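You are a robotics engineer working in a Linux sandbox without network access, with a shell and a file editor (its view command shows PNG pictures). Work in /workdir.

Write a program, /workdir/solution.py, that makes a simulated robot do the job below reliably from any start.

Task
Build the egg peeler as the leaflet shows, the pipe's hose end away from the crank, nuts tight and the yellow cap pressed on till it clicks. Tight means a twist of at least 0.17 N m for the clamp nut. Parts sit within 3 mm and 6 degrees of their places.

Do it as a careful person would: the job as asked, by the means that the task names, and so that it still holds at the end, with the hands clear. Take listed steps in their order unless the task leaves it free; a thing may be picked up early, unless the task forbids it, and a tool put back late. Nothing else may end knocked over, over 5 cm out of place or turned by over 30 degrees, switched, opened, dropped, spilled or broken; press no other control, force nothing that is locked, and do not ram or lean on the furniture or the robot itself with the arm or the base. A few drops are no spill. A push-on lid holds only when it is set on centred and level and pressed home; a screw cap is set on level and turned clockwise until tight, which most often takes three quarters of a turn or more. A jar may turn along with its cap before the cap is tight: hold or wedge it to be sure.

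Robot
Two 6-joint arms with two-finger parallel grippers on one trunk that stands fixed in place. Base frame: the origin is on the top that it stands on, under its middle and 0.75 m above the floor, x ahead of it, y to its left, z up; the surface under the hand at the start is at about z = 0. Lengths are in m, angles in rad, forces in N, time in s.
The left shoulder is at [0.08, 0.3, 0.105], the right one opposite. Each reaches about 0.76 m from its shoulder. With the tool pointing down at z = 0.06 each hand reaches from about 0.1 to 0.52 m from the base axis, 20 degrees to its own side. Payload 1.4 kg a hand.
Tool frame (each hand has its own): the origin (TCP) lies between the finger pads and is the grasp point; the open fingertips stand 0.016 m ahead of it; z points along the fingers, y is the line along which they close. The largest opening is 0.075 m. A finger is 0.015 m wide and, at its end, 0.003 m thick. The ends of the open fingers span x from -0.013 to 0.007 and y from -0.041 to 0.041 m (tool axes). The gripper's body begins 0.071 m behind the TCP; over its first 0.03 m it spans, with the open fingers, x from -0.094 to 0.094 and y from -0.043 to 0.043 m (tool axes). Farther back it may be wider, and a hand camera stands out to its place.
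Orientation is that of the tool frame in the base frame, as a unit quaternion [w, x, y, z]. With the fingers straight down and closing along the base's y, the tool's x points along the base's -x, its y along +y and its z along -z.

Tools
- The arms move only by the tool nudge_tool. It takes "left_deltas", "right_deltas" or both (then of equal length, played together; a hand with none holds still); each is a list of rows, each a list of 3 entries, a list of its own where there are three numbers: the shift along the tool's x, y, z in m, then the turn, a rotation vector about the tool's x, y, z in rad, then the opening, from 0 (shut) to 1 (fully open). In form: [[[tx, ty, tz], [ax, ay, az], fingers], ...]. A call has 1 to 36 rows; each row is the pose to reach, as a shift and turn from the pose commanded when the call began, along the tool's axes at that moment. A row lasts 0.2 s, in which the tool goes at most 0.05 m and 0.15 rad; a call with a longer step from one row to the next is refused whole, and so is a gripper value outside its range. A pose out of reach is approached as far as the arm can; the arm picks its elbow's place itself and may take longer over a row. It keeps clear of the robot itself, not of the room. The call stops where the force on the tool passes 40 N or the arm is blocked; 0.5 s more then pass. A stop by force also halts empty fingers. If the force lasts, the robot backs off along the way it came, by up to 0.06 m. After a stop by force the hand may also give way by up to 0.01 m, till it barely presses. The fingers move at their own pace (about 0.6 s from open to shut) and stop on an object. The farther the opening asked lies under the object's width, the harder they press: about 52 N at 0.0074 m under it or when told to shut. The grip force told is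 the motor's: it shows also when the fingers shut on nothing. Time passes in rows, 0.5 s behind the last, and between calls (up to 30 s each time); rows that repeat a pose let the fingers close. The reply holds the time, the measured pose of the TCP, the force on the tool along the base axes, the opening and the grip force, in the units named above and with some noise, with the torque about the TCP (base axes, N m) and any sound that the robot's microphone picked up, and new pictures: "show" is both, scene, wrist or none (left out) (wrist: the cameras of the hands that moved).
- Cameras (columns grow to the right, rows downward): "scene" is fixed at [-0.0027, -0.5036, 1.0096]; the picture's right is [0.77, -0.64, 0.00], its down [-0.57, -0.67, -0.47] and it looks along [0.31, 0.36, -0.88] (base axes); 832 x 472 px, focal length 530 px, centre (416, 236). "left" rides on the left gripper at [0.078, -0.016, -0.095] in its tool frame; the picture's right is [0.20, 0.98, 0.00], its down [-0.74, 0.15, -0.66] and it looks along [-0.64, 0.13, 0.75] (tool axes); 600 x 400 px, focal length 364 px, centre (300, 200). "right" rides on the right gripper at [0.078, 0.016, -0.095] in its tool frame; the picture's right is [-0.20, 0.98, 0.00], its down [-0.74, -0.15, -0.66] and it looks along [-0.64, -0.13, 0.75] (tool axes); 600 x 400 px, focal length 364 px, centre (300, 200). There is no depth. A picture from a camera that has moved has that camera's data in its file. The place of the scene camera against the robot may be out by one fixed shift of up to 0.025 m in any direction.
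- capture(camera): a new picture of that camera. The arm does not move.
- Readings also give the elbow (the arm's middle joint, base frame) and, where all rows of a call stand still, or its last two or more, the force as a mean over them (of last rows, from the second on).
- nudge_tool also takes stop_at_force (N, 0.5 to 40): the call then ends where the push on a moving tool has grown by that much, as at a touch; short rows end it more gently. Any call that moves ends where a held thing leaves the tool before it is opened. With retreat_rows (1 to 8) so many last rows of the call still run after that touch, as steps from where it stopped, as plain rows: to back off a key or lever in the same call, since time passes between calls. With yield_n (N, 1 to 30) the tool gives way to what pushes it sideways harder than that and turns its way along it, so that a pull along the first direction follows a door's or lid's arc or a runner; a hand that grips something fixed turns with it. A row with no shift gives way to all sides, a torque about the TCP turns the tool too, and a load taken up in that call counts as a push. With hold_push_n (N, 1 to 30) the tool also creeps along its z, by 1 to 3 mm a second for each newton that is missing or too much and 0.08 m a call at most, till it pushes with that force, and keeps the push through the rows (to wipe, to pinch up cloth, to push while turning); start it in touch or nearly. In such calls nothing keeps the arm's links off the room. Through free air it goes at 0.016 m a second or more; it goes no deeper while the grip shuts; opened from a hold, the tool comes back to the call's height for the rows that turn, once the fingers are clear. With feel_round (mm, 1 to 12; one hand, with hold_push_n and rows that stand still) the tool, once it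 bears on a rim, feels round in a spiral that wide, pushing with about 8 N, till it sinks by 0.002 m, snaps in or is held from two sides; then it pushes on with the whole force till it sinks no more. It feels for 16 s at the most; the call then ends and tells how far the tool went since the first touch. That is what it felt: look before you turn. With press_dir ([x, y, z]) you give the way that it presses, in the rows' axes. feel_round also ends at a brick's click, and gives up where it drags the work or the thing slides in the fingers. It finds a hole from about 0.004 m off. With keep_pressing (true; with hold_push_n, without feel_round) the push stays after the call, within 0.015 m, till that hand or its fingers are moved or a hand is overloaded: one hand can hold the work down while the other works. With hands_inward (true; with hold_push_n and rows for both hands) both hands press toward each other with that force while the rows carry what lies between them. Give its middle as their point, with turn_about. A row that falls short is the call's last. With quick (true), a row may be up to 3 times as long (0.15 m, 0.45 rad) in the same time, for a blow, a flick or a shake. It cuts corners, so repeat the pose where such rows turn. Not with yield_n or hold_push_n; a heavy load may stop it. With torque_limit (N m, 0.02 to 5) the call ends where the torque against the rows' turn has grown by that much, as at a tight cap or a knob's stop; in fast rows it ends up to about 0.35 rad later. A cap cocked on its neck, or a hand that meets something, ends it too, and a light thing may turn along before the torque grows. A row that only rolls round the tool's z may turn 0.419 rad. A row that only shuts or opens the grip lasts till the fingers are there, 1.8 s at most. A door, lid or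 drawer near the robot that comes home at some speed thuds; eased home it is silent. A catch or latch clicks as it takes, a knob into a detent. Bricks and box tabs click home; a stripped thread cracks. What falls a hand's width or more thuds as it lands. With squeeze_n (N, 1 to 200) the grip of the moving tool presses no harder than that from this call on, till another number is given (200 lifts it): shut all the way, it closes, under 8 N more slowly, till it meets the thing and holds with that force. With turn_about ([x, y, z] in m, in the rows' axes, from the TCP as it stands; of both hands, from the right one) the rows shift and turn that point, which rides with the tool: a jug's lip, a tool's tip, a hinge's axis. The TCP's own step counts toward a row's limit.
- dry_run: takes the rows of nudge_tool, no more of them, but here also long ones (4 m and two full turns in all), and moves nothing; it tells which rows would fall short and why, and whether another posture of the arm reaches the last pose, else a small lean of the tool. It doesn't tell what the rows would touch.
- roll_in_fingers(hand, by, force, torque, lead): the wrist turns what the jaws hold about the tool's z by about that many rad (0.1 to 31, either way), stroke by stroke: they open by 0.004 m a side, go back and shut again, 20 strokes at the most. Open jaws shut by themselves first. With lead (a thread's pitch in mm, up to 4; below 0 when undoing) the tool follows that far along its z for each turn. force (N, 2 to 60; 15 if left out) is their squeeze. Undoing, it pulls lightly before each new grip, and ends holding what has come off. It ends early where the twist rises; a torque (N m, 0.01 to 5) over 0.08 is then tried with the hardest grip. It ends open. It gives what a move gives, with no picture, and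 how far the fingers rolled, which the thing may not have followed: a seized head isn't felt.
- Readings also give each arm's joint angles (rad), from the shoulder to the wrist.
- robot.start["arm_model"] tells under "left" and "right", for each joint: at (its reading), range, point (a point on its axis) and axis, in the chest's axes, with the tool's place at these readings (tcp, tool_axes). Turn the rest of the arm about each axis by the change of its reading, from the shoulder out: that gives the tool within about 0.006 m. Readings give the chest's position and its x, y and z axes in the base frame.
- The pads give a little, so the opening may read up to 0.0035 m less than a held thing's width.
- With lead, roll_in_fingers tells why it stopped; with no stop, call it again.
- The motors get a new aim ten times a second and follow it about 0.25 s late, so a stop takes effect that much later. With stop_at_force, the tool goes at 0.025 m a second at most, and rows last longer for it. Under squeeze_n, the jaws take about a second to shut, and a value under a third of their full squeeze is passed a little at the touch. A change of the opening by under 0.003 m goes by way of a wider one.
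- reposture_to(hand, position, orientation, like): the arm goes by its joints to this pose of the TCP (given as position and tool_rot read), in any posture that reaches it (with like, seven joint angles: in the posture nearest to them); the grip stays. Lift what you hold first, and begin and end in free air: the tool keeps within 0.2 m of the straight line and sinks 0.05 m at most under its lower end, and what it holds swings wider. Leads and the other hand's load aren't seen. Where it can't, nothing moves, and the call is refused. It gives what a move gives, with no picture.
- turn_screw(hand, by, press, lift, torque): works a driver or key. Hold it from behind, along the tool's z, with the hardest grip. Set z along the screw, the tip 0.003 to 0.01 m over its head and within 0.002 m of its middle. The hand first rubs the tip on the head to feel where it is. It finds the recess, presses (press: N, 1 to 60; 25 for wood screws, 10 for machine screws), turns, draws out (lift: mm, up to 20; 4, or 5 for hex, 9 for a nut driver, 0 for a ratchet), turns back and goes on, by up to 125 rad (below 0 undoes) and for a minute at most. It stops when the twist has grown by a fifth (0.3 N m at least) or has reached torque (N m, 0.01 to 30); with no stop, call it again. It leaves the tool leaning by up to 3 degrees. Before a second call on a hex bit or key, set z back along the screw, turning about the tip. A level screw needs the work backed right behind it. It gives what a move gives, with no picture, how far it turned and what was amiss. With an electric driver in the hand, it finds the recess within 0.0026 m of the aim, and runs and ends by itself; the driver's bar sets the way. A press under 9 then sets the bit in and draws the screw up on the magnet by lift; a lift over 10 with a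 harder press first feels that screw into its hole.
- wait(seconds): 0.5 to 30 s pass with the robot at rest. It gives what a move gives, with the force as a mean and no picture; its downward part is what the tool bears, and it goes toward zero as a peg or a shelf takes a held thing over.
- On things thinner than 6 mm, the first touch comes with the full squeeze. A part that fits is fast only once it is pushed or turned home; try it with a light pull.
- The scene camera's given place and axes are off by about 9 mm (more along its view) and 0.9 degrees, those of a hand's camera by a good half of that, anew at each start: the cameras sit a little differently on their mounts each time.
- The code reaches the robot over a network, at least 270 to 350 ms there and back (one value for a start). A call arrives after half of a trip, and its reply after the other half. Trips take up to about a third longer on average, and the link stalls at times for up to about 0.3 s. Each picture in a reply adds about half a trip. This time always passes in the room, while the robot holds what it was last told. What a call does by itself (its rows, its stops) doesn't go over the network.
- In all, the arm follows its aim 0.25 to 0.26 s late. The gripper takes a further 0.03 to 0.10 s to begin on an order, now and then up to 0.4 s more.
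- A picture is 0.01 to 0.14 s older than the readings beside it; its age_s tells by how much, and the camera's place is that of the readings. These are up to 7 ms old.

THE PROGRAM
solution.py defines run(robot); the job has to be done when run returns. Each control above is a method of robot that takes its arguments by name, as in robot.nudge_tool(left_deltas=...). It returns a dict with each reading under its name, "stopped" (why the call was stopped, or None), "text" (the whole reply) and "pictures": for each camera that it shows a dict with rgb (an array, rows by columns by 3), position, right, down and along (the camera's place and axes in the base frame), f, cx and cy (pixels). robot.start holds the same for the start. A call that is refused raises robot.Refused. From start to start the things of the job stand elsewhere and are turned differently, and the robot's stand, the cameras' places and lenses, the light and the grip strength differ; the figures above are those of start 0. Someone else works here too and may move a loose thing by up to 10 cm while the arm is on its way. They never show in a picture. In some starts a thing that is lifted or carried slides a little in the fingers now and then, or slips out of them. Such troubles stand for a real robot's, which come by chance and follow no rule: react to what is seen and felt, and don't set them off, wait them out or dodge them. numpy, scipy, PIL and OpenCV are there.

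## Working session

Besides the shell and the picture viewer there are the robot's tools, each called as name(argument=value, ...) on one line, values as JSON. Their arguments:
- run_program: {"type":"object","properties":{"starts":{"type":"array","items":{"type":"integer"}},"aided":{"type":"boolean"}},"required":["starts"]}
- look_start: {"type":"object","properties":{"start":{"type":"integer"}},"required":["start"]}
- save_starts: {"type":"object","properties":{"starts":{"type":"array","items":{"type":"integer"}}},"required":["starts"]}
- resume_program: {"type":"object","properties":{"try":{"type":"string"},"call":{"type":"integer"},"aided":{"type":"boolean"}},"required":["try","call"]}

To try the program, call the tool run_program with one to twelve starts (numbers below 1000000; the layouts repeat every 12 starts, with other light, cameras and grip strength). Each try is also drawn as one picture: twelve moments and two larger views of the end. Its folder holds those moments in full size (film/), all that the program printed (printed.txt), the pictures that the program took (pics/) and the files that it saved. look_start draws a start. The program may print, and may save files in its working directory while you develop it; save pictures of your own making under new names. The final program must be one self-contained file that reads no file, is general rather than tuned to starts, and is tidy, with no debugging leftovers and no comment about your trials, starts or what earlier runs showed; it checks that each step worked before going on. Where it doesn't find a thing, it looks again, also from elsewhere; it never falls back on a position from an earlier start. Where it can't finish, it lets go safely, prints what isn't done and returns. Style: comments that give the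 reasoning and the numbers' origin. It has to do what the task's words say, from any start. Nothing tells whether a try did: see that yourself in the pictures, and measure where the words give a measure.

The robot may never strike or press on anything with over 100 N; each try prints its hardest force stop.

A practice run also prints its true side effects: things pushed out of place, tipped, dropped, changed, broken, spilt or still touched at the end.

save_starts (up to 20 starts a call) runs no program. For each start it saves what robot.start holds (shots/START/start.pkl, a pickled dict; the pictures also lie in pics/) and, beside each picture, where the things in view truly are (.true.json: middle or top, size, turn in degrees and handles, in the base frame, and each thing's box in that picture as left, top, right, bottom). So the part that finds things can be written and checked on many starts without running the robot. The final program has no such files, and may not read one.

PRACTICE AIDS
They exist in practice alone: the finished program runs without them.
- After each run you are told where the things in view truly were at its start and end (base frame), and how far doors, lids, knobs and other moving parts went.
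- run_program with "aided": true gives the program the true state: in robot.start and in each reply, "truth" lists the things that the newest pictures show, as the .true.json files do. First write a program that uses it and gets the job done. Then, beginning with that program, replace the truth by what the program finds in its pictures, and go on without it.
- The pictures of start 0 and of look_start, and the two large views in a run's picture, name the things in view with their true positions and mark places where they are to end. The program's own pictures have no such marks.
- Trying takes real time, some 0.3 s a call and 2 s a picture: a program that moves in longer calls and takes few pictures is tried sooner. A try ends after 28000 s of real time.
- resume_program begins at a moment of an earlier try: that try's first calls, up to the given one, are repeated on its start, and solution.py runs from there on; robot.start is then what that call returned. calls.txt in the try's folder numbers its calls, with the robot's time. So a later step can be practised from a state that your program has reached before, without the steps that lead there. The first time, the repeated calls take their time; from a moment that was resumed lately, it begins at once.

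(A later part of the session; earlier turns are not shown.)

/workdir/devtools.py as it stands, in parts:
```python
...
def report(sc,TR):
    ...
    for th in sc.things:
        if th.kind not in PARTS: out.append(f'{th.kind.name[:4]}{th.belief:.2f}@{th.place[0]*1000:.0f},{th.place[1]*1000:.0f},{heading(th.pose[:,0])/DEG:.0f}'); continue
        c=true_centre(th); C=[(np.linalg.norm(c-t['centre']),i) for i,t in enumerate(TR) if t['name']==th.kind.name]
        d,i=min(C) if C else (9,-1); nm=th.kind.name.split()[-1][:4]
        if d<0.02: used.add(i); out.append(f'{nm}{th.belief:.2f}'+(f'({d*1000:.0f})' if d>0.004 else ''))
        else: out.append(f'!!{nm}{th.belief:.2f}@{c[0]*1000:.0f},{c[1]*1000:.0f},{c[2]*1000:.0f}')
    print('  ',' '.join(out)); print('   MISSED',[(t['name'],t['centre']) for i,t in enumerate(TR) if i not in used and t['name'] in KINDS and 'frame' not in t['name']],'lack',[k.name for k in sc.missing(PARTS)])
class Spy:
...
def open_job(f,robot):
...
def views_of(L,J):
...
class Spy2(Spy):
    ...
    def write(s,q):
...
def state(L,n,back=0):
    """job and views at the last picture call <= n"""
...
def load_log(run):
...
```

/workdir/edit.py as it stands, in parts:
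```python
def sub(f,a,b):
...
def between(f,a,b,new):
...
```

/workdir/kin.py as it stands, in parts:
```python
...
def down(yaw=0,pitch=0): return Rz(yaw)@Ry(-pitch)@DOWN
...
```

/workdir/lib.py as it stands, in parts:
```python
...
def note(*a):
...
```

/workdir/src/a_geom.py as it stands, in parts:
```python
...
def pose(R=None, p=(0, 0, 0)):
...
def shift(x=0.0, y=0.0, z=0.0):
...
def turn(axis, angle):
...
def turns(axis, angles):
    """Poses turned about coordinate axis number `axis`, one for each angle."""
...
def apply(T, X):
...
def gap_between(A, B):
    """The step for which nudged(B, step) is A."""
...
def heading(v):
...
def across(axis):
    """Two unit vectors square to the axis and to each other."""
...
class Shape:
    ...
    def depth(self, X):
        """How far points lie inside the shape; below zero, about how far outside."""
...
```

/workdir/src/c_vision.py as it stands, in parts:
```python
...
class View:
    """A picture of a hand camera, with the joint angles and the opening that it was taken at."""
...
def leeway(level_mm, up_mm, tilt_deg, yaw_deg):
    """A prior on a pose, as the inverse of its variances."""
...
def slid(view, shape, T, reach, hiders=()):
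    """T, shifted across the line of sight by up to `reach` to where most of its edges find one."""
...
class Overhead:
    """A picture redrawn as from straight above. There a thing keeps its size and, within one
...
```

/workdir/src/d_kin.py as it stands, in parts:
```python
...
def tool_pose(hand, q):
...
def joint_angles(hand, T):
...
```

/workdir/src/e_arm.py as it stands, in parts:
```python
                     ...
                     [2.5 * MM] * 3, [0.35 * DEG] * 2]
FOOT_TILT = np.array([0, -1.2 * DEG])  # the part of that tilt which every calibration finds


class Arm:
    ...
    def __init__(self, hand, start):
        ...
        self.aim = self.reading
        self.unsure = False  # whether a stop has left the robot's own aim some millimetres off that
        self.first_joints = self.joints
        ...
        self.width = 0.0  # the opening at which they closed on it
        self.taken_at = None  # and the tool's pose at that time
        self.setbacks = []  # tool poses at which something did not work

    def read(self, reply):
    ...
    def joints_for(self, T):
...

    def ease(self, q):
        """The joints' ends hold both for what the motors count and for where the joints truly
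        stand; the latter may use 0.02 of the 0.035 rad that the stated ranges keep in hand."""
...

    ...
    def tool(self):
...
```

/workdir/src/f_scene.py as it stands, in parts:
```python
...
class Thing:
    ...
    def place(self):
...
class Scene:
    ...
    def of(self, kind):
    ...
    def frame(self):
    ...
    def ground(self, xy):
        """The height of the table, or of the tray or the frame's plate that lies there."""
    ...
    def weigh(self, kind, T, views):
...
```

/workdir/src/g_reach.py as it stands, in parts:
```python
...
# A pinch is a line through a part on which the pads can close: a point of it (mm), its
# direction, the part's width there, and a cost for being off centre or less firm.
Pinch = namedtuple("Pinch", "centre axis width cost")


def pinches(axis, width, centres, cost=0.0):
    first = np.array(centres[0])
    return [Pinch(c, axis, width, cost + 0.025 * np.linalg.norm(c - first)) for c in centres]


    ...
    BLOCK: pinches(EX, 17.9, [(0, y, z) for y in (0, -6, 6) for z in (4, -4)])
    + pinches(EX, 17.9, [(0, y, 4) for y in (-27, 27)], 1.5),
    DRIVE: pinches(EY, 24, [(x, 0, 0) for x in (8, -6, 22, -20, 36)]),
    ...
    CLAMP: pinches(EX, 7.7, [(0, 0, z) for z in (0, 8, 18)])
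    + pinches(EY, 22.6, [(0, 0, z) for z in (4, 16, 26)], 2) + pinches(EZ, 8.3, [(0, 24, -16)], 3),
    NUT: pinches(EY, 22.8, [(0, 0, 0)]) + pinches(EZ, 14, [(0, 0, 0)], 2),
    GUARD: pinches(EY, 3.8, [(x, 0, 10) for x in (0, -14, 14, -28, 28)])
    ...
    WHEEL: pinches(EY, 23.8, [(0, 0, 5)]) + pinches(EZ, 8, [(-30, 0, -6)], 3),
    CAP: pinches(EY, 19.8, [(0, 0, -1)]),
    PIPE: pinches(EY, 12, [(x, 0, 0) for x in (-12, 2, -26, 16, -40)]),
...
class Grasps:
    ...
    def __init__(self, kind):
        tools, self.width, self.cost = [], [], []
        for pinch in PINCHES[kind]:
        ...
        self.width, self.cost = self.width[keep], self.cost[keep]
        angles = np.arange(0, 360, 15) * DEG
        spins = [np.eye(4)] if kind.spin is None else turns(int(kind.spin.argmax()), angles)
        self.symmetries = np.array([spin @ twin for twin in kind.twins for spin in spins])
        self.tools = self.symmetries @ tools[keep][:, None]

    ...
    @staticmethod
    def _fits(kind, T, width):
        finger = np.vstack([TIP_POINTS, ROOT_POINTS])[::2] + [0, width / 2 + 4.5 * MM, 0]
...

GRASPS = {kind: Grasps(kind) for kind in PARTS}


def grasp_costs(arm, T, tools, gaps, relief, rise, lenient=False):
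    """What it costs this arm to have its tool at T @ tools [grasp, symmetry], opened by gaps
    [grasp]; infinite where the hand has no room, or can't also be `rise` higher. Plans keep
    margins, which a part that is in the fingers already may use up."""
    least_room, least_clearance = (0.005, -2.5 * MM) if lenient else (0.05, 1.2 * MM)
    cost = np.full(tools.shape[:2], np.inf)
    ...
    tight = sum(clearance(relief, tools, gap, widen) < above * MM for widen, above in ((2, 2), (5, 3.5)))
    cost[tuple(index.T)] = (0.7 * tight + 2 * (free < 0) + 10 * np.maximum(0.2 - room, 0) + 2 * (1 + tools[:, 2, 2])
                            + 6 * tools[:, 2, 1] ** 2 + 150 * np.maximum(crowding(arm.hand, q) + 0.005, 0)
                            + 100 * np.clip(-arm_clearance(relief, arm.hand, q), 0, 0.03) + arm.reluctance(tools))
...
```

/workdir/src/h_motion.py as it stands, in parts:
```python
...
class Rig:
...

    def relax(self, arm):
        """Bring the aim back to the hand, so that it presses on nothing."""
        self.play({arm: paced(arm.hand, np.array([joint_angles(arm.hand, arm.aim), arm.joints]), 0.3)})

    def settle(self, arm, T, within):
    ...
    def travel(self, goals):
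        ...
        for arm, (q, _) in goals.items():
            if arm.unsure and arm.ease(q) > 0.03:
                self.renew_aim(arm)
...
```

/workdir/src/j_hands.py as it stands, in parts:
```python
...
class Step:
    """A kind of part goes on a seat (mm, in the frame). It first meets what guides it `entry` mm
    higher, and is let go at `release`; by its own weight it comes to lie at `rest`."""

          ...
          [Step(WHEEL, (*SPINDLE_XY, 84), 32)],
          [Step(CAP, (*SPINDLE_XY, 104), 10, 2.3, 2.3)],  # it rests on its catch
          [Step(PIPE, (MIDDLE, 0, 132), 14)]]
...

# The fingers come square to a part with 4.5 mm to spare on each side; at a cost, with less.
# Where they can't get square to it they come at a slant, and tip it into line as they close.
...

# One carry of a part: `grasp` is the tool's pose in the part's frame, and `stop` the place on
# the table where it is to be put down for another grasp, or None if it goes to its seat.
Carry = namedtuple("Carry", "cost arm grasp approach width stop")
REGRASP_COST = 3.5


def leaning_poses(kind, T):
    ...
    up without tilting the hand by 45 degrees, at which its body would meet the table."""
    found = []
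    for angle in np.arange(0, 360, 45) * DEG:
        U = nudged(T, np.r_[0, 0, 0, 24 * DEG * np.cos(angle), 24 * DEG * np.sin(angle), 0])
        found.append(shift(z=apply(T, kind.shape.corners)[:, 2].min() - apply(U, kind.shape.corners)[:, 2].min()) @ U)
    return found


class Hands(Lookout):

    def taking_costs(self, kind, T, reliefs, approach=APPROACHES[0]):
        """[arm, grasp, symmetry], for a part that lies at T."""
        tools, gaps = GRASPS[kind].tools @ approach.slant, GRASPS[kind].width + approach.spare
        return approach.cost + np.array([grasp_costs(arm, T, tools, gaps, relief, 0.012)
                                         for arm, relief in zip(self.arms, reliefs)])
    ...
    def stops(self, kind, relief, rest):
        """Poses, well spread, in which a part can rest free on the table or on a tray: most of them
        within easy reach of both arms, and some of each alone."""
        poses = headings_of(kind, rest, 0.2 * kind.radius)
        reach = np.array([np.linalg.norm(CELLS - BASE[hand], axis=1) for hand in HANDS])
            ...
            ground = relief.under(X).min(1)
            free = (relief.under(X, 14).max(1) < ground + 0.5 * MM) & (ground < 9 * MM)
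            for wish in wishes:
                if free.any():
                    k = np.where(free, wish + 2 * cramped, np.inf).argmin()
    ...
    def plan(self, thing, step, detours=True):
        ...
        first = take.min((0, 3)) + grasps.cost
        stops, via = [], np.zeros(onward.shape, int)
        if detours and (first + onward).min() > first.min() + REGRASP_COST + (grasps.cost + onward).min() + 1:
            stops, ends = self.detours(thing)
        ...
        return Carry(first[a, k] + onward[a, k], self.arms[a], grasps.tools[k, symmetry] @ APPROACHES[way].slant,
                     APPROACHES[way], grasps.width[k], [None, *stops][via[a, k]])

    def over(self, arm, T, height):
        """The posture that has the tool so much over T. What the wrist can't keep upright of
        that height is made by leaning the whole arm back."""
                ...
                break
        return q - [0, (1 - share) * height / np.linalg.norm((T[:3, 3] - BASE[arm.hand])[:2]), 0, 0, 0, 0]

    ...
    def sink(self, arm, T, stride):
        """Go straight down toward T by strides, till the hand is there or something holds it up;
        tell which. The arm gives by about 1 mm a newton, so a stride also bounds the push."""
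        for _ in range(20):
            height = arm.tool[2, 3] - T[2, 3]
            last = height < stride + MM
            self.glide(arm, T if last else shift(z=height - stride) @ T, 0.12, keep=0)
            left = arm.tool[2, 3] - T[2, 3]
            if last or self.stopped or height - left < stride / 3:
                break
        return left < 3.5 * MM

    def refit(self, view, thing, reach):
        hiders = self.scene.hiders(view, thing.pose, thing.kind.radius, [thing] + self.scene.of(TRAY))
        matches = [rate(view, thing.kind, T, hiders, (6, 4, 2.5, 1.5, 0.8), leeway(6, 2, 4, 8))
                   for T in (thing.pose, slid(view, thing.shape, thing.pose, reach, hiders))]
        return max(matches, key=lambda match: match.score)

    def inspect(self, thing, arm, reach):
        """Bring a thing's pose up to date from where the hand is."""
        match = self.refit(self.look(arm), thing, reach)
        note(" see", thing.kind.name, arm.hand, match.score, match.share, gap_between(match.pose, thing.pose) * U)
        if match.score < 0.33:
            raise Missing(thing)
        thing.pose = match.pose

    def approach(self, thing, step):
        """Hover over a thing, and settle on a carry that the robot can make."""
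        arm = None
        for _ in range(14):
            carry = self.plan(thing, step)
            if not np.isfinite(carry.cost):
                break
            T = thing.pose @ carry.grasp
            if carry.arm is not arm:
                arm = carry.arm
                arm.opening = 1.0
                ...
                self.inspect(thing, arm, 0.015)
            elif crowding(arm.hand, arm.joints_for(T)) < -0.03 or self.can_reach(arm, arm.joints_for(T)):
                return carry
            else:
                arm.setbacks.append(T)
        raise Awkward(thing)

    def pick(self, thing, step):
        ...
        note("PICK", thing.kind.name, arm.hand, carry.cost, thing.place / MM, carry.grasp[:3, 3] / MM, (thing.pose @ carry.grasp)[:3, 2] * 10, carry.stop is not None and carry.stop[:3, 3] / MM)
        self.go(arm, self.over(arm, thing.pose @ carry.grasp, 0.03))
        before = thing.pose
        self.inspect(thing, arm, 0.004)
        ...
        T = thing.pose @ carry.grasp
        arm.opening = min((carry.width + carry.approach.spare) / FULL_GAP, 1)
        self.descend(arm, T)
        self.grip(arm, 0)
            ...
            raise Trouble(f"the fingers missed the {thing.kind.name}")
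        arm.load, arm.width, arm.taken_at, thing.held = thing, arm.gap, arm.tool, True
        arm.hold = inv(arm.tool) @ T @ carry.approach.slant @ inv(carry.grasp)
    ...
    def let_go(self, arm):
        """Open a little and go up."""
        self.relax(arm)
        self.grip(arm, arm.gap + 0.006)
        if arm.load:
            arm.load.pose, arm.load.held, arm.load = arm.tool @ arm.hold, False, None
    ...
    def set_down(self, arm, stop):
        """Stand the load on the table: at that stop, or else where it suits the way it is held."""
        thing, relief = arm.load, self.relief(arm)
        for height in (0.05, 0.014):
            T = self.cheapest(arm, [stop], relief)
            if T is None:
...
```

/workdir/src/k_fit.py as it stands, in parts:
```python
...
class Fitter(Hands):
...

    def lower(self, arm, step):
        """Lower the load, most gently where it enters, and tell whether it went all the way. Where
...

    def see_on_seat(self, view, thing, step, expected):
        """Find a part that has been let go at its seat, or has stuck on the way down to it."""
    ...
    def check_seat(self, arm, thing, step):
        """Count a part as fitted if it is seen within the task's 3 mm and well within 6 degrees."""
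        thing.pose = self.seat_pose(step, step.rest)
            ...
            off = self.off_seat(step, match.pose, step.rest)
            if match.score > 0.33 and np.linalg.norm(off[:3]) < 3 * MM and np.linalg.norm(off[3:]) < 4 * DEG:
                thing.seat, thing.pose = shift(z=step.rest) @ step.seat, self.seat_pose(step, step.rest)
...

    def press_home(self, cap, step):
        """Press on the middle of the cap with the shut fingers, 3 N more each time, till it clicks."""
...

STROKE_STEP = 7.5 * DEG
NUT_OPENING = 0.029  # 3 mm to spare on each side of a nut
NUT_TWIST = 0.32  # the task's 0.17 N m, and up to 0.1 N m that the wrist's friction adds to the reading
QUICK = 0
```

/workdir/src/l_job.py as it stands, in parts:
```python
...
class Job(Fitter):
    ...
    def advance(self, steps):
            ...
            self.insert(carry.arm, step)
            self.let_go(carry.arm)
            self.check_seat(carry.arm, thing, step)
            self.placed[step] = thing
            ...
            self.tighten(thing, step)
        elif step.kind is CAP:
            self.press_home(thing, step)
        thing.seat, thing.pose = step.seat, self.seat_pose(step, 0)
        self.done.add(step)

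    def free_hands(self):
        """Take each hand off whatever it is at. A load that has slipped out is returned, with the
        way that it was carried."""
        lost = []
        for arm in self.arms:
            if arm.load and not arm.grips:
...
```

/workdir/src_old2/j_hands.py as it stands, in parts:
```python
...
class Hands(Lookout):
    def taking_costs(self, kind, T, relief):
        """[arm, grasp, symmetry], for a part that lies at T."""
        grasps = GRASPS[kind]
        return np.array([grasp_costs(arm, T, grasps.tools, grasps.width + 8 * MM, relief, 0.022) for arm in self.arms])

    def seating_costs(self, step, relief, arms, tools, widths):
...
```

```bash
cd /workdir; sed -n '/^def slid/,/^$/p;/^def fit/,/^$/p' src/c_vision.py; cat > t53.py <<'E'
from devtools import *
def survey_views(run):
    L=load_log(run); n=int([l for l in open(f'runs/{run}/notes.txt') if 'SURVEYED' in l][0].split()[0])
    J,_=state(L,n); V=[]
    for r in L[1:]:
        if r['call'][0]>n: break
        if 'job' in r:
            for arm in J.arms:
                arm.read(r)
                if arm.hand in r['pictures']: V.append(View(dict(r['pictures'][arm.hand],rgb=cv2.imdecode(r['pictures'][arm.hand]['rgb'],1)),arm,arm.joints,arm.gap))
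    return J,V
if __name__=='__main__':
  for run in ('026_start0','026_start2','024_start6'):
    J,V=survey_views(run); sc=J.scene; sc.things=sc.of(FRAME); t0=time.time()
    O=[Overhead(v,ROBOT_PARTS) for v in V]
    print(run,len(V))
    for kind in (LEAFLET,TRAY):
        t0=time.time(); f=sc.candidates(kind,0,V,O)
        print('  ',kind.name,[(int(t.place[0]*1000),int(t.place[1]*1000),int(heading(t.pose[:,0])/DEG),round(float(t.belief),2)) for t in sorted(f,key=lambda t:-t.belief)[:7]],round(time.time()-t0,1))
        if kind is LEAFLET:
            T=max(f,key=lambda t:t.belief).pose; t0=time.time()
            g=[sc.weigh(kind,T@shift(y=d),V) for d in np.arange(-0.3,0.31,0.02)]
            print('    scan',[(int(t.place[1]*1000),round(float(t.belief),2)) for t in g],round(time.time()-t0,1))
E
python t53.py
```

```text
def fit(view, shape, T, prior, blurs=(4, 2.5, 1.5, 0.8), hiders=(), expected=None):
    """Move a model until its edges lie on the picture's. Each edge point is drawn to the edges
    within about `blur` pixels; narrowing that step by step sheds the wrong ones."""
    expected = T if expected is None else expected
    for blur in blurs:
        edges, share = view.edges_of(shape, T, hiders)
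        if len(edges) < 10:
            return Match(T, 0.0, 0.0, np.zeros((6, 6)))
        X = apply(T, edges[:, :3])
        start = view.pixels(X)
        normal, length = view.normals(X, edges[:, 3:] @ T[:3, :3].T)
        offsets, clearness = view.crossings(start, normal, np.ceil(2.5 * blur + 1))
        for _ in range(4):
            X = apply(T, edges[:, :3])
            moved = ((view.pixels(X) - start) * normal).sum(1)
            pull = clearness * np.exp(-0.5 * ((offsets - moved[:, None]) / blur) ** 2)
            total = pull.sum(1) + 1e-9
            error = (pull * offsets).sum(1) / total - moved
            weight = total / (total + 0.15) * length * pull.max(1) / (2 * blur) ** 2
            local = view.local(X)
            slope = np.c_[normal, -(normal * local[:, :2]).sum(1) / local[:, 2]]
            slope = slope * view.focal / local[:, 2:] @ view.pose[:3, :3].T
            J = np.c_[slope, np.cross(X - T[:3, 3], slope)]
            certainty = (J * weight[:, None]).T @ J
            T = nudged(T, np.linalg.solve(certainty + prior,
                                          J.T @ (weight * error) + prior @ gap_between(expected, T)))
    return Match(T, (pull.max(1) * length).sum() / length.sum(), share, certainty)

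def slid(view, shape, T, reach, hiders=()):
    """T, shifted across the line of sight by up to `reach` to where most of its edges find one."""
    edges, _ = view.edges_of(shape, T, hiders, 400)
    if len(edges) < 10:
        return T
    X = apply(T, edges[:, :3])
    uv, depth = view.pixels(X), view.local(X)[:, 2].mean()
    normal, length = view.normals(X, edges[:, 3:] @ T[:3, :3].T)
    n = int(np.ceil(reach * view.focal / depth))
    low = np.maximum(uv.min(0).astype(int) - n - 4, 0)
    window = np.s_[low[1]:int(uv[:, 1].max()) + n + 5, low[0]:int(uv[:, 0].max()) + n + 5]
    maps = np.pad(edge_maps(view.gx[window], view.gy[window], 3), ((0, 0), (n, n), (n, n)),
                  constant_values=0.2)
    total = np.zeros((2 * n + 1, 2 * n + 1))
    for (u, v), k, weight in zip(np.round(uv - low).astype(int), direction_bin(normal), length):
        total += weight * maps[k, v:v + 2 * n + 1, u:u + 2 * n + 1]
    row, column = np.unravel_index(total.argmax(), total.shape)
    return shift(*view.pose[:3, :2] @ np.array([column - n, row - n]) * depth / view.focal) @ T

026_start0 24
   leaflet [(557, 55, 0, 0.65), (557, 55, 0, 0.65), (555, -119, 0, 0.5), (557, -200, 1, 0.49), (556, -78, 0, 0.47), (559, -61, 0, 0.46), (470, 364, -7, 0.21)] 2.3
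    scan [(-245, 0.26), (-220, 0.33), (-201, 0.49), (-185, 0.33), (-160, 0.37), (-144, 0.38), (-120, 0.43), (-104, 0.5), (-84, 0.48), (-68, 0.46), (-38, 0.56), (-26, 0.51), (-4, 0.43), (16, 0.44), (37, 0.53), (53, 0.68), (69, 0.61), (93, 0.56), (115, 0.57), (138, 0.4), (161, 0.35), (175, 0.34), (194, 0.34), (215, 0.34), (234, 0.33), (258, 0.28), (274, 0.27), (296, 0.32), (316, 0.27), (333, 0.2), (351, 0.23)] 2.4
   tray [(381, -270, 0, 0.65), (362, 335, -5, 0.64), (362, 335, -5, 0.64), (362, 335, -5, 0.64), (361, 335, -5, 0.64), (361, 335, -5, 0.64), (336, -270, 0, 0.46)] 3.1
026_start2 32
   leaflet [(551, -58, 0, 0.39), (552, -139, 0, 0.39), (401, 75, -9, 0.27), (410, 124, -11, 0.24), (554, -309, 0, 0.19), (285, 204, -10, 0.18), (404, 107, -9, 0.16)] 3.6
    scan [(-358, 0.1), (-334, 0.14), (-313, 0.22), (-310, 0.19), (-278, 0.14), (-258, 0.18), (-234, 0.26), (-221, 0.29), (-196, 0.26), (-171, 0.31), (-151, 0.34), (-139, 0.38), (-119, 0.27), (-98, 0.29), (-78, 0.27), (-58, 0.39), (-40, 0.34), (-23, 0.33), (9, 0.41), (19, 0.45), (43, 0.4), (58, 0.42), (84, 0.5), (104, 0.63), (115, 0.56), (142, 0.45), (157, 0.45), (181, 0.41), (199, 0.4), (223, 0.35), (247, 0.32)] 2.8
   tray [(380, 409, 0, 0.71), (380, 409, 0, 0.71), (380, -221, 0, 0.68), (380, -221, 0, 0.68), (380, -221, 0, 0.68), (383, 404, 1, 0.47), (333, -220, 0, 0.43)] 3.5Traceback (most recent call last):
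  File "/workdir/t53.py", line 14, in <module>
    J,V=survey_views(run); sc=J.scene; sc.things=sc.of(FRAME); t0=time.time()
        ~~~~~~~~~~~~^^^^^
  File "/workdir/t53.py", line 3, in survey_views
    L=load_log(run); n=int([l for l in open(f'runs/{run}/notes.txt') if 'SURVEYED' in l][0].split()[0])
  File "/workdir/devtools.py", line 89, in load_log
    f=open(glob.glob(f'/workdir/runs/{run}/log.pkl')[0],'rb'); L=[]
           ~~~~~~~~~~~~~~~~~~~~~~~~~~~~~~~~~~~~~~~~~^^^
IndexError: list index out of range
```

```bash
cd /workdir; ls runs/009_start6 runs/010_start4 runs/012_start6 runs/024_start6 | head -40; grep -n "TROUBLE\|SURVEYED" runs/024_start6/notes.txt | cut -c1-600 | head; python - <<'E'
from devtools import *
import inspect
print(open('mock.py').read()[:3000])
E
```

```text
runs/009_start6:
cal.pkl
cal2.pkl
calls.txt
film.png
log.pkl
printed.txt
solution.py

runs/010_start4:
cal2.pkl
calls.txt
film.png
log.pkl
printed.txt
solution.py

runs/012_start6:
calls.txt
film.png
job.pkl
log.pkl
printed.txt
solution.py

runs/024_start6:
notes.txt
pics
printed.txt
solution.py
1:65 317 SURVEYED [('frame', 332, -113, 0.0), ('tray', 382, 217, np.float64(0.76)), ('roller', 371, 229, np.float64(0.61)), ('pipe', 484, 205, np.float64(0.72)), ('roller', 427, 229, np.float64(0.65)), ('pan', 234, 321, np.float64(0.68)), ('guard', 440, -361, np.float64(0.8)), ('guard', 497, -362, np.float64(0.76)), ('clamp', 309, -349, np.float64(0.7)), ('clamp', 332, -523, np.float64(0.64)), ('block', 260, 144, np.float64(0.75)), ('block', 77, 99, np.float64(0.66)), ('wheel', 455, -484, np.float64(0.76)), ('spacer', 260, -488, np.float64(0.62)), ('nut', 198, -410, np.float64(0.76)), ('nut', 
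32:137 481 TROUBLE the hand does not get where it should
49:178 558 TROUBLE the hand does not get where it should
85:252 712 TROUBLE the bearing block can't be fitted as it is held
96:276 763 TROUBLE the bearing block can't be fitted as it is held
107:301 816 TROUBLE the bearing block can't be fitted as it is held
115:321 855 TROUBLE the hand does not get where it should
237:542 1305 TROUBLE the hand does not get where it should
241:548 1323 TROUBLE the clamp nut is not where it was
from devtools import *
import lay
class Mock:
    class Refused(Exception): pass
    def __init__(s,n):
        s.start=pickle.load(open(f'/workdir/shots/{n}/start.pkl','rb')); s.cmd={}; s.gap={}; s.t=0; s.n=0; s.strokes=0; s.presses=0; s.fail=set()
        for h in HANDS: s.cmd[h]=Arm(h,s.start).reading; s.gap[h]=0.075
    def reposture_to(s,hand,position,orientation,like):
        s.cmd[hand]=pose(Rotation.from_quat(np.roll(orientation,-1)).as_matrix(),position); return s.nudge_tool()
    def dry_run(s,**k): return {'text':'ok'}
    def nudge_tool(s,show='none',**k):
        r={'stopped':None,'pictures':{}}; s.n+=1; s.t+=0.85
        for h in HANDS:
            rows=k.get(h+'_deltas')
            if rows:
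                assert len(rows)<=36; s.t+=0.2*len(rows)
                P=np.array([np.eye(4)]+[pose(rot(a),p) for p,a,o in rows]); m=3 if k.get('quick') else 1
                if (strides(P)*0.94).max()>m: raise s.Refused(f'step {strides(P).max():.2f} row {strides(P).argmax()} of {len(rows)}')
                s.cmd[h]=s.cmd[h]@P[-1]; o=rows[-1][2]*0.075
                if o>0: s.gap[h]=o; s.__dict__['o'+h]=o
                else:
                    f=sys._getframe(4); s.gap[h]=f.f_locals['carry'].width-0.001 if f.f_code.co_name=='pick' else s.gap[h] if s.gap[h]<s.__dict__.get('o'+h,0) else max(s.__dict__.get('o'+h,0)-0.0095,0)
                if 'torque_limit' in k:
                    s.strokes+=1
                    if s.strokes>=3: r['stopped']='torque'; s.cmd[h]=s.cmd[h]@inv(P[-1])
                    if s.strokes==4: s.strokes=0
                if sys._getframe(4).f_code.co_name=='press_home': r['heard']='snap'
                if show!='none': r['pictures'][h]={'rgb':np.full((400,600,3),128,np.uint8),'f':364,'cx':300,'cy':200}; C=s.cmd[h]@camera_mount(h); r['pictures'][h].update(right=C[:3,0],down=C[:3,1],along=C[:3,2])
            x,y,z,w=Rotation.from_matrix(s.cmd[h][:3,:3]).as_quat()
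            r.update({h+'_tool_rot':[w,x,y,z],h+'_position':s.cmd[h][:3,3].copy(),h+'_finger_gap':s.gap[h],h+'_contact_force':[0,0,0],h+'_wrist_torque':[0,0,0],h+'_joint angles':[0]*7})
        return r
def fakefit(view,shape,T,prior,blurs=0,hiders=(),expected=None): return Match(T,0.7,view.edges_of(shape,T,hiders,300)[1],np.eye(6)*1e6)
def scene_of(J,s):
    f=f'/workdir/runs/009_start{s}/things.pkl'; sc=J.scene
    TR=truths(pickle.load(open(f'/workdir/runs/009_start{s}/log.pkl','rb')))+lay.things(s); TR=list({(t['name'],*np.round(t['centre'],2)):t for t in TR}.values())
    get=lambda n:[t for t in TR if t['name']==n]
    fr=get('peeler frame')[0]; sc.things.append(Thing(FRAME,shift(*fr['centre'][:2])@turn(EZ,fr['yaw']*DEG)))
    g=min(get('side guard'),key=lambda t:t['centre'][0])['centre']; sc.things.append(Thing(LEAFLET,shift(g[0]+0.12,g[1]+0.27))); d=get('drive roller')[0]
    t=Thing(TRAY,shift(g[0]-0.055,g[1]-0.05)); t.shape=FITTED_TRAYS['right']; sc.things.append(t)
    Td=shift(*d['centre'])@turn(EZ,d['yaw']*DEG)@shift(x=-0.014); t=Thing(TRAY
```

```bash
cd /workdir; cat > t54.py <<'E'
from devtools import *
L=pickle.load(open('runs/012_start6/log.pkl','rb'))
try: J=open_job('runs/012_start6/job.pkl',None)
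except Exception as e:
    print(e); J=pickle.load(open('runs/012_start6/job.pkl','rb'))
print(type(J),[(t.kind.name,(t.place/MM).round(),round(float(t.belief),2)) for t in J.scene.things if t.kind not in PARTS])
V=views_of(L,J); print(len(V)); sc=J.scene; trays=sc.of(TRAY); sc.things=sc.of(FRAME)
O=[Overhead(v,ROBOT_PARTS) for v in V]
f=sc.candidates(TRAY,0,V,O)
print([(int(t.place[0]*1000),int(t.place[1]*1000),int(heading(t.pose[:,0])/DEG),round(float(t.belief),2)) for t in sorted(f,key=lambda t:-t.belief)])
rough=sorted(((score,T) for o in O for score,T in o.search(TRAY,0)),key=lambda e:-e[0])
print([(round(float(s),2),int(T[0,3]*1000),int(T[1,3]*1000)) for s,T in rough[:40]])
print(sc.weigh(TRAY,shift(0.385,-0.411),V).belief)
E
python t54.py
```

```text
<class 'lib.Job'> []Traceback (most recent call last):
  File "/workdir/t54.py", line 7, in <module>
    V=views_of(L,J); print(len(V)); sc=J.scene; trays=sc.of(TRAY); sc.things=sc.of(FRAME)
  File "/workdir/devtools.py", line 46, in views_of
    if arm.hand in r.get('pictures',{}): arm.read(r); V.append(View(r['pictures'][arm.hand],arm,arm.joints,arm.gap)); V[-1].n=r['call'][0]
                                         ~~~~~~~~^^^
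  File "/tmp/all_1000.py", line 880, in read
    w, x, y, z = reply[self.hand + "_tool_rot"]
                 ~~~~~^^^^^^^^^^^^^^^^^^^^^^^^^
KeyError: 'left_tool_rot'
```

```bash
cd /workdir; cp -r src src_old4
cat > e1.py <<'E'
from edit import *
# ---- arm
sub('src/e_arm.py','''FOOT_TILT = np.array([0, -1.2 * DEG])  # the part of that tilt which every calibration finds
''','''FOOT_TILT = np.array([0, -1.2 * DEG])  # the part of that tilt which every calibration finds
STIFFNESS = np.array([80, 80, 80, 10, 10, 10])  # N m per rad: a joint's torque over its lag behind the aim
''')
sub('src/e_arm.py','''    def ease(self, q):
        """The joints' ends''','''    def pushing(self, T, force):
        """The posture to aim at so that the load, held up with the tool at T, pushes straight down.
        An aim straight below it would also push sideways, as the wrist is softer than the arm."""
        q = self.joints_for(T)
        heights = (tool_pose(self.hand, q + 1e-3 * np.eye(7, 6)) @ self.hold)[:, 2, 3]
        return q - force * (heights[:6] - heights[6]) / 1e-3 / STIFFNESS

    def ease(self, q):
        """The joints' ends''')
sub('src/e_arm.py','''        self.unsure = False  # whether a stop has left the robot's own aim some millimetres off that''','''        self.unsure = False  # whether a stop or a push may have left the robot's own aim off that''')
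sub('src/e_arm.py','''        self.taken_at = None  # and the tool's pose at that time''','''        self.spare = 0.0  # how much wider they can open there
        self.taken_at = None  # the tool's pose when they closed''')
# ---- motion
sub('src/h_motion.py','''        self.play({arm: paced(arm.hand, np.array([joint_angles(arm.hand, arm.aim), arm.joints]), 0.3)})
''','''        self.aim_at(arm, arm.joints, 0.3)
''')
sub('src/h_motion.py','''    def relax(self, arm):''','''    def aim_at(self, arm, q, pace):
        arm.unsure = True
        return self.play({arm: paced(arm.hand, np.array([joint_angles(arm.hand, arm.aim), q]), pace)})

    def push(self, arm, T, force):
        return self.aim_at(arm, arm.pushing(T, force), 0.18)

    def relax(self, arm):''')
sub('src/h_motion.py','''            if arm.unsure and arm.ease(q) > 0.03:''','''            lag = np.linalg.norm((arm.aim - arm.reading)[:3, 3])
            if (arm.unsure or lag > 2.5 * MM) and arm.ease(q) > 0.05:''')
# ---- grasps
sub('src/g_reach.py','''# direction, the part's width there, and a cost for being off centre or less firm.
Pinch = namedtuple("Pinch", "centre axis width cost")


def pinches(axis, width, centres, cost=0.0):
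    first = np.array(centres[0])
    return [Pinch(c, axis, width, cost + 0.025 * np.linalg.norm(c - first)) for c in centres]
''','''# direction, the part's width there, a cost for being off centre or less firm, and how much
# wider than the part the fingers come.
Pinch = namedtuple("Pinch", "centre axis width cost spare")


def pinches(axis, width, centres, cost=0.0, spare=9):
    first = np.array(centres[0])
    return [Pinch(c, axis, width, cost + 0.025 * np.linalg.norm(c - first), spare) for c in centres]
''')
sub('src/g_reach.py','''for y in (-27, 27)], 1.5),''','''for y in (-27, 27)], 1.5) + pinches(EY, 16.6, [(0, 0, 5)], 1.2, 5),''')
sub('src/g_reach.py','''+ pinches(EZ, 8.3, [(0, 24, -16)], 3),''','''+ pinches(EZ, 8.3, [(0, 24, -16)], 3)
    + pinches(EX, 17.8, [(0, 30, -13)], 2.5),''')
sub('src/g_reach.py','''[(0, 0, -1)]),''','''[(0, 0, 1)]),''')
between('src/g_reach.py','''        tools, self.width, self.cost = [], [], []''','''        angles = np.arange(0, 360, 15) * DEG''','''        found = []
        for pinch in PINCHES[kind]:
            for spin, side in itertools.product(self._spins(kind), BOTH):
                y = side * pinch.axis
                x = across(y)[0]
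                fan = spin @ pose(np.c_[x, y, np.cross(x, y)], np.array(pinch.centre) * MM) @ turns(1, self.TILTS)
                for back, cost in ((4, 0), (8, 0.25), (11, 0.8)):  # the tips reach 16 mm less that past the pinch
                    found += [(T, pinch.width * MM, pinch.spare * MM, pinch.cost + cost)
                              for T in fan @ shift(PAD_MIDDLE, 0, -back * MM) if self._fits(kind, T, pinch)]
        tools, self.width, self.spare, self.cost = map(np.array, zip(*found))
''')
sub('src/g_reach.py','tools[keep][:, None]','tools[:, None]')
between('src/g_reach.py','''    def _fits(kind, T, width):''','''

GRASPS =''','''    def _fits(kind, T, pinch):
        """Whether the gripper misses the part; its fingers have to pass the wheel's handle widely."""
        wider = np.array((0, 8, 16, 24) if kind is WHEEL else (0,))[:, None, None]
        finger = np.vstack(np.vstack([TIP_POINTS, ROOT_POINTS])[::2] + EY * (pinch.width + pinch.spare + wider) / 2 * MM)
        points = np.vstack([finger, finger * [1, -1, 1], BODY_POINTS[:40]])
        return kind.shape.depth(apply(T, points)).max() < (-3 if kind is WHEEL else -1.2) * MM
''')
sub('src/g_reach.py','''Plans keep
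    margins, which a part that is in the fingers already may use up."""
    least_room, least_clearance = (0.005, -2.5 * MM) if lenient else (0.05, 1.2 * MM)''','''Plans pay
    dearly for using up their margins; with a part in the fingers already, even less will do."""
    least_room, least_clearance = (0.005, -2.5 * MM) if lenient else (0.025, -1 * MM)''')
sub('src/g_reach.py','''    cost[tuple(index.T)] = (0.7 * tight + 2 * (free < 0) + 10 * np.maximum(0.2 - room, 0) + 2 * (1 + tools[:, 2, 2])
''','''    margins = 0.7 * tight + 2.5 * (free < 1.2 * MM) + 2.5 * (free < 0) + 3 * (room < 0.05)
    cost[tuple(index.T)] = (margins + 10 * np.maximum(0.2 - room, 0) + 2 * (1 + tools[:, 2, 2])
''')
# ---- scene
sub('src/f_scene.py','''        return found

    def cradled(''','''        if kind is LEAFLET and found:  # its long edges fit as well when it is taken too far to one side
            T = max(found, key=lambda thing: thing.belief).pose
            found += [self.weigh(kind, T @ shift(y=y), views) for y in np.arange(-0.3, 0.31, 0.02)]
        return found

    def cradled(''')
# ---- hands
sub('src/j_hands.py','''Step(CAP, (*SPINDLE_XY, 104), 10, 2.3, 2.3)],  # it rests on its catch''','''Step(CAP, (*SPINDLE_XY, 104), 10, 2.5)],  # it meets its catch there''')
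sub('src/j_hands.py','''    higher, and is let go at `release`; by its own weight it comes to lie at `rest`."""''','''    higher, is lowered as far as `release`, and lies at `rest` when the fingers have left it."""''')
between('src/j_hands.py','''# The fingers come square to a part''','''# One carry of a part''','''# The fingers come square to a part with what its pinch has to spare; at a cost, with half of it.
# Where they can't get square to it they come at a slant, and tip it into line as they close.
Approach = namedtuple("Approach", "slant spare cost")
APPROACHES = [Approach(shift(z=8 * MM) @ turn(EX, angle * DEG) @ shift(z=-8 * MM), spare, cost) for angle, spare, cost
              in ((0, 1, 0), (0, 0.5, 2), (-14, 1.7, 2.5), (14, 1.7, 2.5), (-26, 2.2, 4), (26, 2.2, 4))]

''')
sub('src/j_hands.py','"cost arm grasp approach width stop"','"cost arm grasp approach width spare stop"')
sub('src/j_hands.py','''REGRASP_COST = 3.5
''','')
sub('src/j_hands.py','''class Hands(Lookout):
''','''class Hands(Lookout):

    def __init__(self, robot):
        super().__init__(robot)
        self.regrasps = 0  # since a part was last fitted; each makes the next dearer
''')
sub('src/j_hands.py','''        tools, gaps = GRASPS[kind].tools @ approach.slant, GRASPS[kind].width + approach.spare
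''','''        grasps = GRASPS[kind]
        tools, gaps = grasps.tools @ approach.slant, grasps.width + approach.spare * grasps.spare
''')
sub('src/j_hands.py','''        within easy reach of both arms, and some of each alone."""
''','''        within easy reach of both arms, and some of each alone. The table is only known to reach
        as far to the sides as the arms' feet and the trays."""
        sides = [-0.35, 0.35] + [tray.place[1] + 0.15 * side for tray in self.scene.of(TRAY) for side in BOTH]
''')
sub('src/j_hands.py','''(ground < 9 * MM)
''','''(ground < 9 * MM)
            free &= (X[..., 1].min(1) > min(sides)) & (X[..., 1].max(1) < max(sides)) & (X[..., 0].min(1) > 0.02)
''')
sub('src/j_hands.py','''        stops, via = [], np.zeros(onward.shape, int)
''','''        stops, via, regrasp = [], np.zeros(onward.shape, int), 3.5 + 1.5 * self.regrasps
''')
s=open('src/j_hands.py').read().replace('REGRASP_COST','regrasp'); open('src/j_hands.py','w').write(s)
sub('src/j_hands.py','APPROACHES[way], grasps.width[k], [None','APPROACHES[way], grasps.width[k], grasps.spare[k], [None')
between('src/j_hands.py','''        """The posture that has the tool so much over T.''','''        return q - [0, (1 - share)''','''        """The posture that has the tool so much over T. Where the wrist can't keep it upright, or
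        the hand would near its own arm, that height is made by leaning the whole arm back."""
        limit = max(crowding(arm.hand, arm.joints_for(T)) + MM, -4 * MM)
        for share in (1, 0.75, 0.5, 0.25, 0):
            q = arm.joints_for(shift(z=share * height) @ T)
            if arm.ease(q) > 0.03 and not crowding(arm.hand, q) > limit:
                break
''')
between('src/j_hands.py','''        """Go straight down toward T by strides''','''    def approach(''','''        """Go straight down toward T by strides, till the hand is there or something holds it up;
        tell which. The arm gives by about 2 mm a newton, so a stride also bounds the push."""
        height = arm.tool[2, 3] - T[2, 3]
        while height > 0:
            height = height - stride if height > 1.3 * stride else 0
            if not self.glide(arm, shift(z=height) @ T, 0.12, keep=0) or arm.tool[2, 3] - T[2, 3] > height + 4.5 * MM:
                return False
        return True

    def refit(self, view, thing, reach):
        """A picture tells little of how far away a thin part is, but it can't lie under the ground."""
        hiders = self.scene.hiders(view, thing.pose, thing.kind.radius, [thing] + self.scene.of(TRAY))
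        matches = [rate(view, thing.kind, T, hiders, (6, 4, 2.5, 1.5, 0.8), leeway(6, 2, 4, 8))
                   for T in (thing.pose, slid(view, thing.shape, thing.pose, reach, hiders))]
        match = max(matches, key=lambda match: match.score)
        corners = apply(match.pose, thing.shape.corners)
        lowest = corners[corners[:, 2].argmin()]
        sunk = self.scene.ground(lowest[:2]) - lowest[2] - MM
        if 0 < sunk < 6 * MM:
            sight = match.pose[:3, 3] - view.eye
            raised = rate(view, thing.kind, shift(*sight * sunk / sight[2]) @ match.pose, hiders, (1.5, 0.8),
                          leeway(6, 0.2, 0.3, 8))
            return raised if raised.score > 0.8 * match.score else match
        return match

    def inspect(self, thing, arm, reach):
        """Bring a thing's pose up to date from where the hand is, unless little of it is in sight."""
        match = self.refit(self.look(arm), thing, reach)
        note(" see", thing.kind.name, arm.hand, match.score, match.share, gap_between(match.pose, thing.pose) * U)
        if match.share > 0.12:
            if match.score < 0.33:
                raise Missing(thing)
            thing.pose = match.pose

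''')
sub('src/j_hands.py','''            elif crowding(arm.hand, arm.joints_for(T)) < -0.03 or self.can_reach(arm, arm.joints_for(T)):
                return carry
            else:
                arm.setbacks.append(T)
''','''                continue
            arm.opening = min((carry.width + carry.approach.spare * carry.spare) / FULL_GAP, 1)
            if self.can_reach(arm, arm.joints_for(T)):
                return carry
            arm.setbacks.append(T)
''')
sub('src/j_hands.py','''        self.go(arm, self.over(arm, thing.pose @ carry.grasp, 0.03))
''','''        self.grip(arm, arm.opening * FULL_GAP)  # up here, the fingers sweep nothing along as they narrow
        self.go(arm, self.over(arm, thing.pose @ carry.grasp, 0.03))
''')
sub('src/j_hands.py','''        arm.opening = min((carry.width + carry.approach.spare) / FULL_GAP, 1)
        self.descend''','''        self.descend''')
sub('src/j_hands.py','''        arm.load, arm.width, arm.taken_at, thing.held = thing, arm.gap, arm.tool, True''','''        arm.load, arm.width, arm.spare, arm.taken_at, thing.held = thing, arm.gap, carry.spare, arm.tool, True''')
sub('src/j_hands.py','''        """Open a little and go up."""
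        self.relax(arm)
        self.grip(arm, arm.gap + 0.006)
''','''        """Open, by no more than there is room for, and go up."""
        self.relax(arm)
        wide = arm.gap + max(1.3 * arm.spare, 6 * MM)
        self.grip(arm, wide if clearance(self.relief(), arm.tool[None], wide, 1)[0] > 0 else arm.gap + 6 * MM)
''')
sub('src/j_hands.py','''        thing, relief = arm.load, self.relief(arm)
''','''        thing, relief = arm.load, self.relief(arm)
        self.regrasps += 1
''')
# ---- fitting
between('src/k_fit.py','''    def lower(self, arm, step):''','''    def see_on_seat(''','''    def height(self, arm, step):
        return self.off_seat(step, arm.tool @ arm.hold, 0)[2]

    def along_guide(self, arm, step, height):
        """Like `onto`, but straight under a load that has entered: its guide knows best."""
        return shift(*self.off_seat(step, arm.tool @ arm.hold, 0)[:2]) @ self.onto(arm, step, height)

    def lower(self, arm, step):
        """Lower the load, most gently where it enters, and tell whether it went all the way. If
        its seat is to bear it, it is pushed there with 3.5 N."""
        inside = max(step.entry - 12 * MM, step.release)
        way = self.onto if self.height(arm, step) > step.entry else self.along_guide
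        if self.sink(arm, way(arm, step, inside), 5 * MM) \\
                and self.sink(arm, self.along_guide(arm, step, step.release), 12 * MM) \\
                and step.release < step.rest + 5 * MM:
            self.push(arm, self.along_guide(arm, step, step.release), 3.5)
        note(" down", self.off_seat(step, arm.tool @ arm.hold, step.release) * U, arm.force, self.stopped[:60])
        self.fit_load(self.look(arm))
        off = self.off_seat(step, arm.tool @ arm.hold, step.release)
        return np.linalg.norm(off[:2]) < 5 * MM and off[2] < 4 * MM and np.linalg.norm(off[3:]) < 4 * DEG

    def rub(self, arm, step, way, force):
        """Rub a load that has caught to and fro by 3.5 mm, in the frame's direction `way`, on lines
        less than its play apart, till it drops. Friction has it trail the aim, which makes up for that."""
        top, lag = self.height(arm, step), 3 * MM
        middle, way = self.onto(arm, step, top), self.scene.frame.pose[:3, :3] @ way
        for line in np.array([0, 0, 1.4, 2.8, 4.2, 0, -1.4, -2.8, -4.2]) * MM:
            way = -way
            aside = line * np.cross(way, EZ) * np.sign(way @ self.scene.frame.pose[:3, :2].sum(1))
            if not self.push(arm, shift(*way * (3.5 * MM + lag) + aside) @ middle, force):
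                break
            note("   rub", self.off_seat(step, arm.tool @ arm.hold, top) * U, lag / MM, arm.force)
            if self.height(arm, step) < top - 3 * MM:
                break
            lag = np.clip(3.5 * MM + lag - way @ (arm.tool - middle)[:3, 3], MM, 9 * MM)
        self.relax(arm)

    def insert(self, arm, step):
        for _ in range(3):
            self.line_up(arm, step, self.bring(arm, step))
            for way, force in ((EY, 2.5), (EX, 3.5), (EY, 5), (None, 0)):
                if self.lower(arm, step):
                    return
                off = self.off_seat(step, arm.tool @ arm.hold, 0)
                if way is None or np.linalg.norm(off[3:]) > 6 * DEG or np.linalg.norm(off[:2]) > 7 * MM:
                    break
                self.rub(arm, step, way, force)
            self.relax(arm)
            self.rise(arm, step.entry + 0.012 - self.height(arm, step))
        arm.setbacks.append(self.onto(arm, step, 0))
        raise Trouble(f"the {step.kind.name} does not go onto its seat")

''')
between('src/k_fit.py','''    def press_home(self, cap, step):''','''

STROKE_STEP =''','''    def press_home(self, arm, step):
        """Press the cap on while the fingers keep it level, 3 N harder each time; its catch takes about 11 N."""
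        T = self.along_guide(arm, step, self.height(arm, step) - MM)
        for force in range(7, 29, 3):
            self.push(arm, T, force)
            note("  press", force, arm.force, self.off_seat(step, arm.tool @ arm.hold, 0) * U, self.heard, self.stopped[:60])
            if "snap" in self.heard or "click" in self.heard:
                return
        arm.setbacks.append(T)
        raise Trouble("the cap has not clicked")
''')
sub('src/k_fit.py','np.linalg.norm(off[:3]) < 3 * MM and np.linalg.norm(off[3:]) < 4 * DEG:','np.linalg.norm(off[:3]) < 3 * MM and np.linalg.norm(off[3:]) < 5 * DEG:')
sub('src/k_fit.py',"within the task's 3 mm and well within 6 degrees","within the task's 3 mm and safely within its 6 degrees")
between('src/l_job.py','''            self.let_go(carry.arm)
''','''        thing.seat, thing.pose = step.seat''','''            if step.kind is CAP:
                self.press_home(carry.arm, step)
            self.let_go(carry.arm)
            if step.kind is not CAP:  # its click has told that it is home
                self.check_seat(carry.arm, thing, step)
            self.placed[step], self.regrasps = thing, 0
        thing = self.placed[step]
        if step.kind is NUT:
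            self.tighten(thing, step)
''')
E
python e1.py; cat edit.py; sed -n '/def rub/,/def insert/p' src/k_fit.py; python - <<'E'
import time; t=time.time()
from devtools import *
print(time.time()-t,{k.name:len(g.width) for k,g in GRASPS.items()}, (np.abs(GRASPS[BLOCK].width-0.0166)<1e-5).sum(), (np.abs(GRASPS[CLAMP].width-0.0178)<1e-5).sum())
E
```

```text
def sub(f,a,b):
    f='/workdir/src/'+f if '/' not in f else f
    s=open(f).read(); assert s.count(a)==1,(f,a,s.count(a)); open(f,'w').write(s.replace(a,b))
def between(f,a,b,new):
    f='/workdir/src/'+f; s=open(f).read(); i=s.index(a); j=s.index(b,i) if b else len(s); open(f,'w').write(s[:i]+new+s[j:])
1.7787883281707764 {'shell pan': 994, 'bearing block': 1744, 'drive roller': 928, 'idle roller': 934, 'bearing clamp': 1054, 'clamp nut': 432, 'side guard': 1676, 'spacer': 648, 'crank wheel': 1432, 'spindle cap': 216, 'spray pipe': 1080} 22 216Traceback (most recent call last):
  File "/workdir/e1.py", line 55, in <module>
    between('src/g_reach.py','''        tools, self.width, self.cost = [], [], []''','''        angles = np.arange(0, 360, 15) * DEG''','''        found = []
    ~~~~~~~^^^^^^^^^^^^^^^^^^^^^^^^^^^^^^^^^^^^^^^^^^^^^^^^^^^^^^^^^^^^^^^^^^^^^^^^^^^^^^^^^^^^^^^^^^^^^^^^^^^^^^^^^^^^^^^^^^^^^^^^^^^^^^^^^^^^^^^^^^^^^^^^^^
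            for pinch in PINCHES[kind]:
            ^^^^^^^^^^^^^^^^^^^^^^^^^^^
    ...<7 lines>...
            tools, self.width, self.spare, self.cost = map(np.array, zip(*found))
            ^^^^^^^^^^^^^^^^^^^^^^^^^^^^^^^^^^^^^^^^^^^^^^^^^^^^^^^^^^^^^^^^^^^^^
    ''')
    ^^^^
  File "/workdir/edit.py", line 5, in between
    f='/workdir/src/'+f; s=open(f).read(); i=s.index(a); j=s.index(b,i) if b else len(s); open(f,'w').write(s[:i]+new+s[j:])
                           ~~~~^^^
FileNotFoundError: [Errno 2] No such file or directory: '/workdir/src/src/g_reach.py'
```

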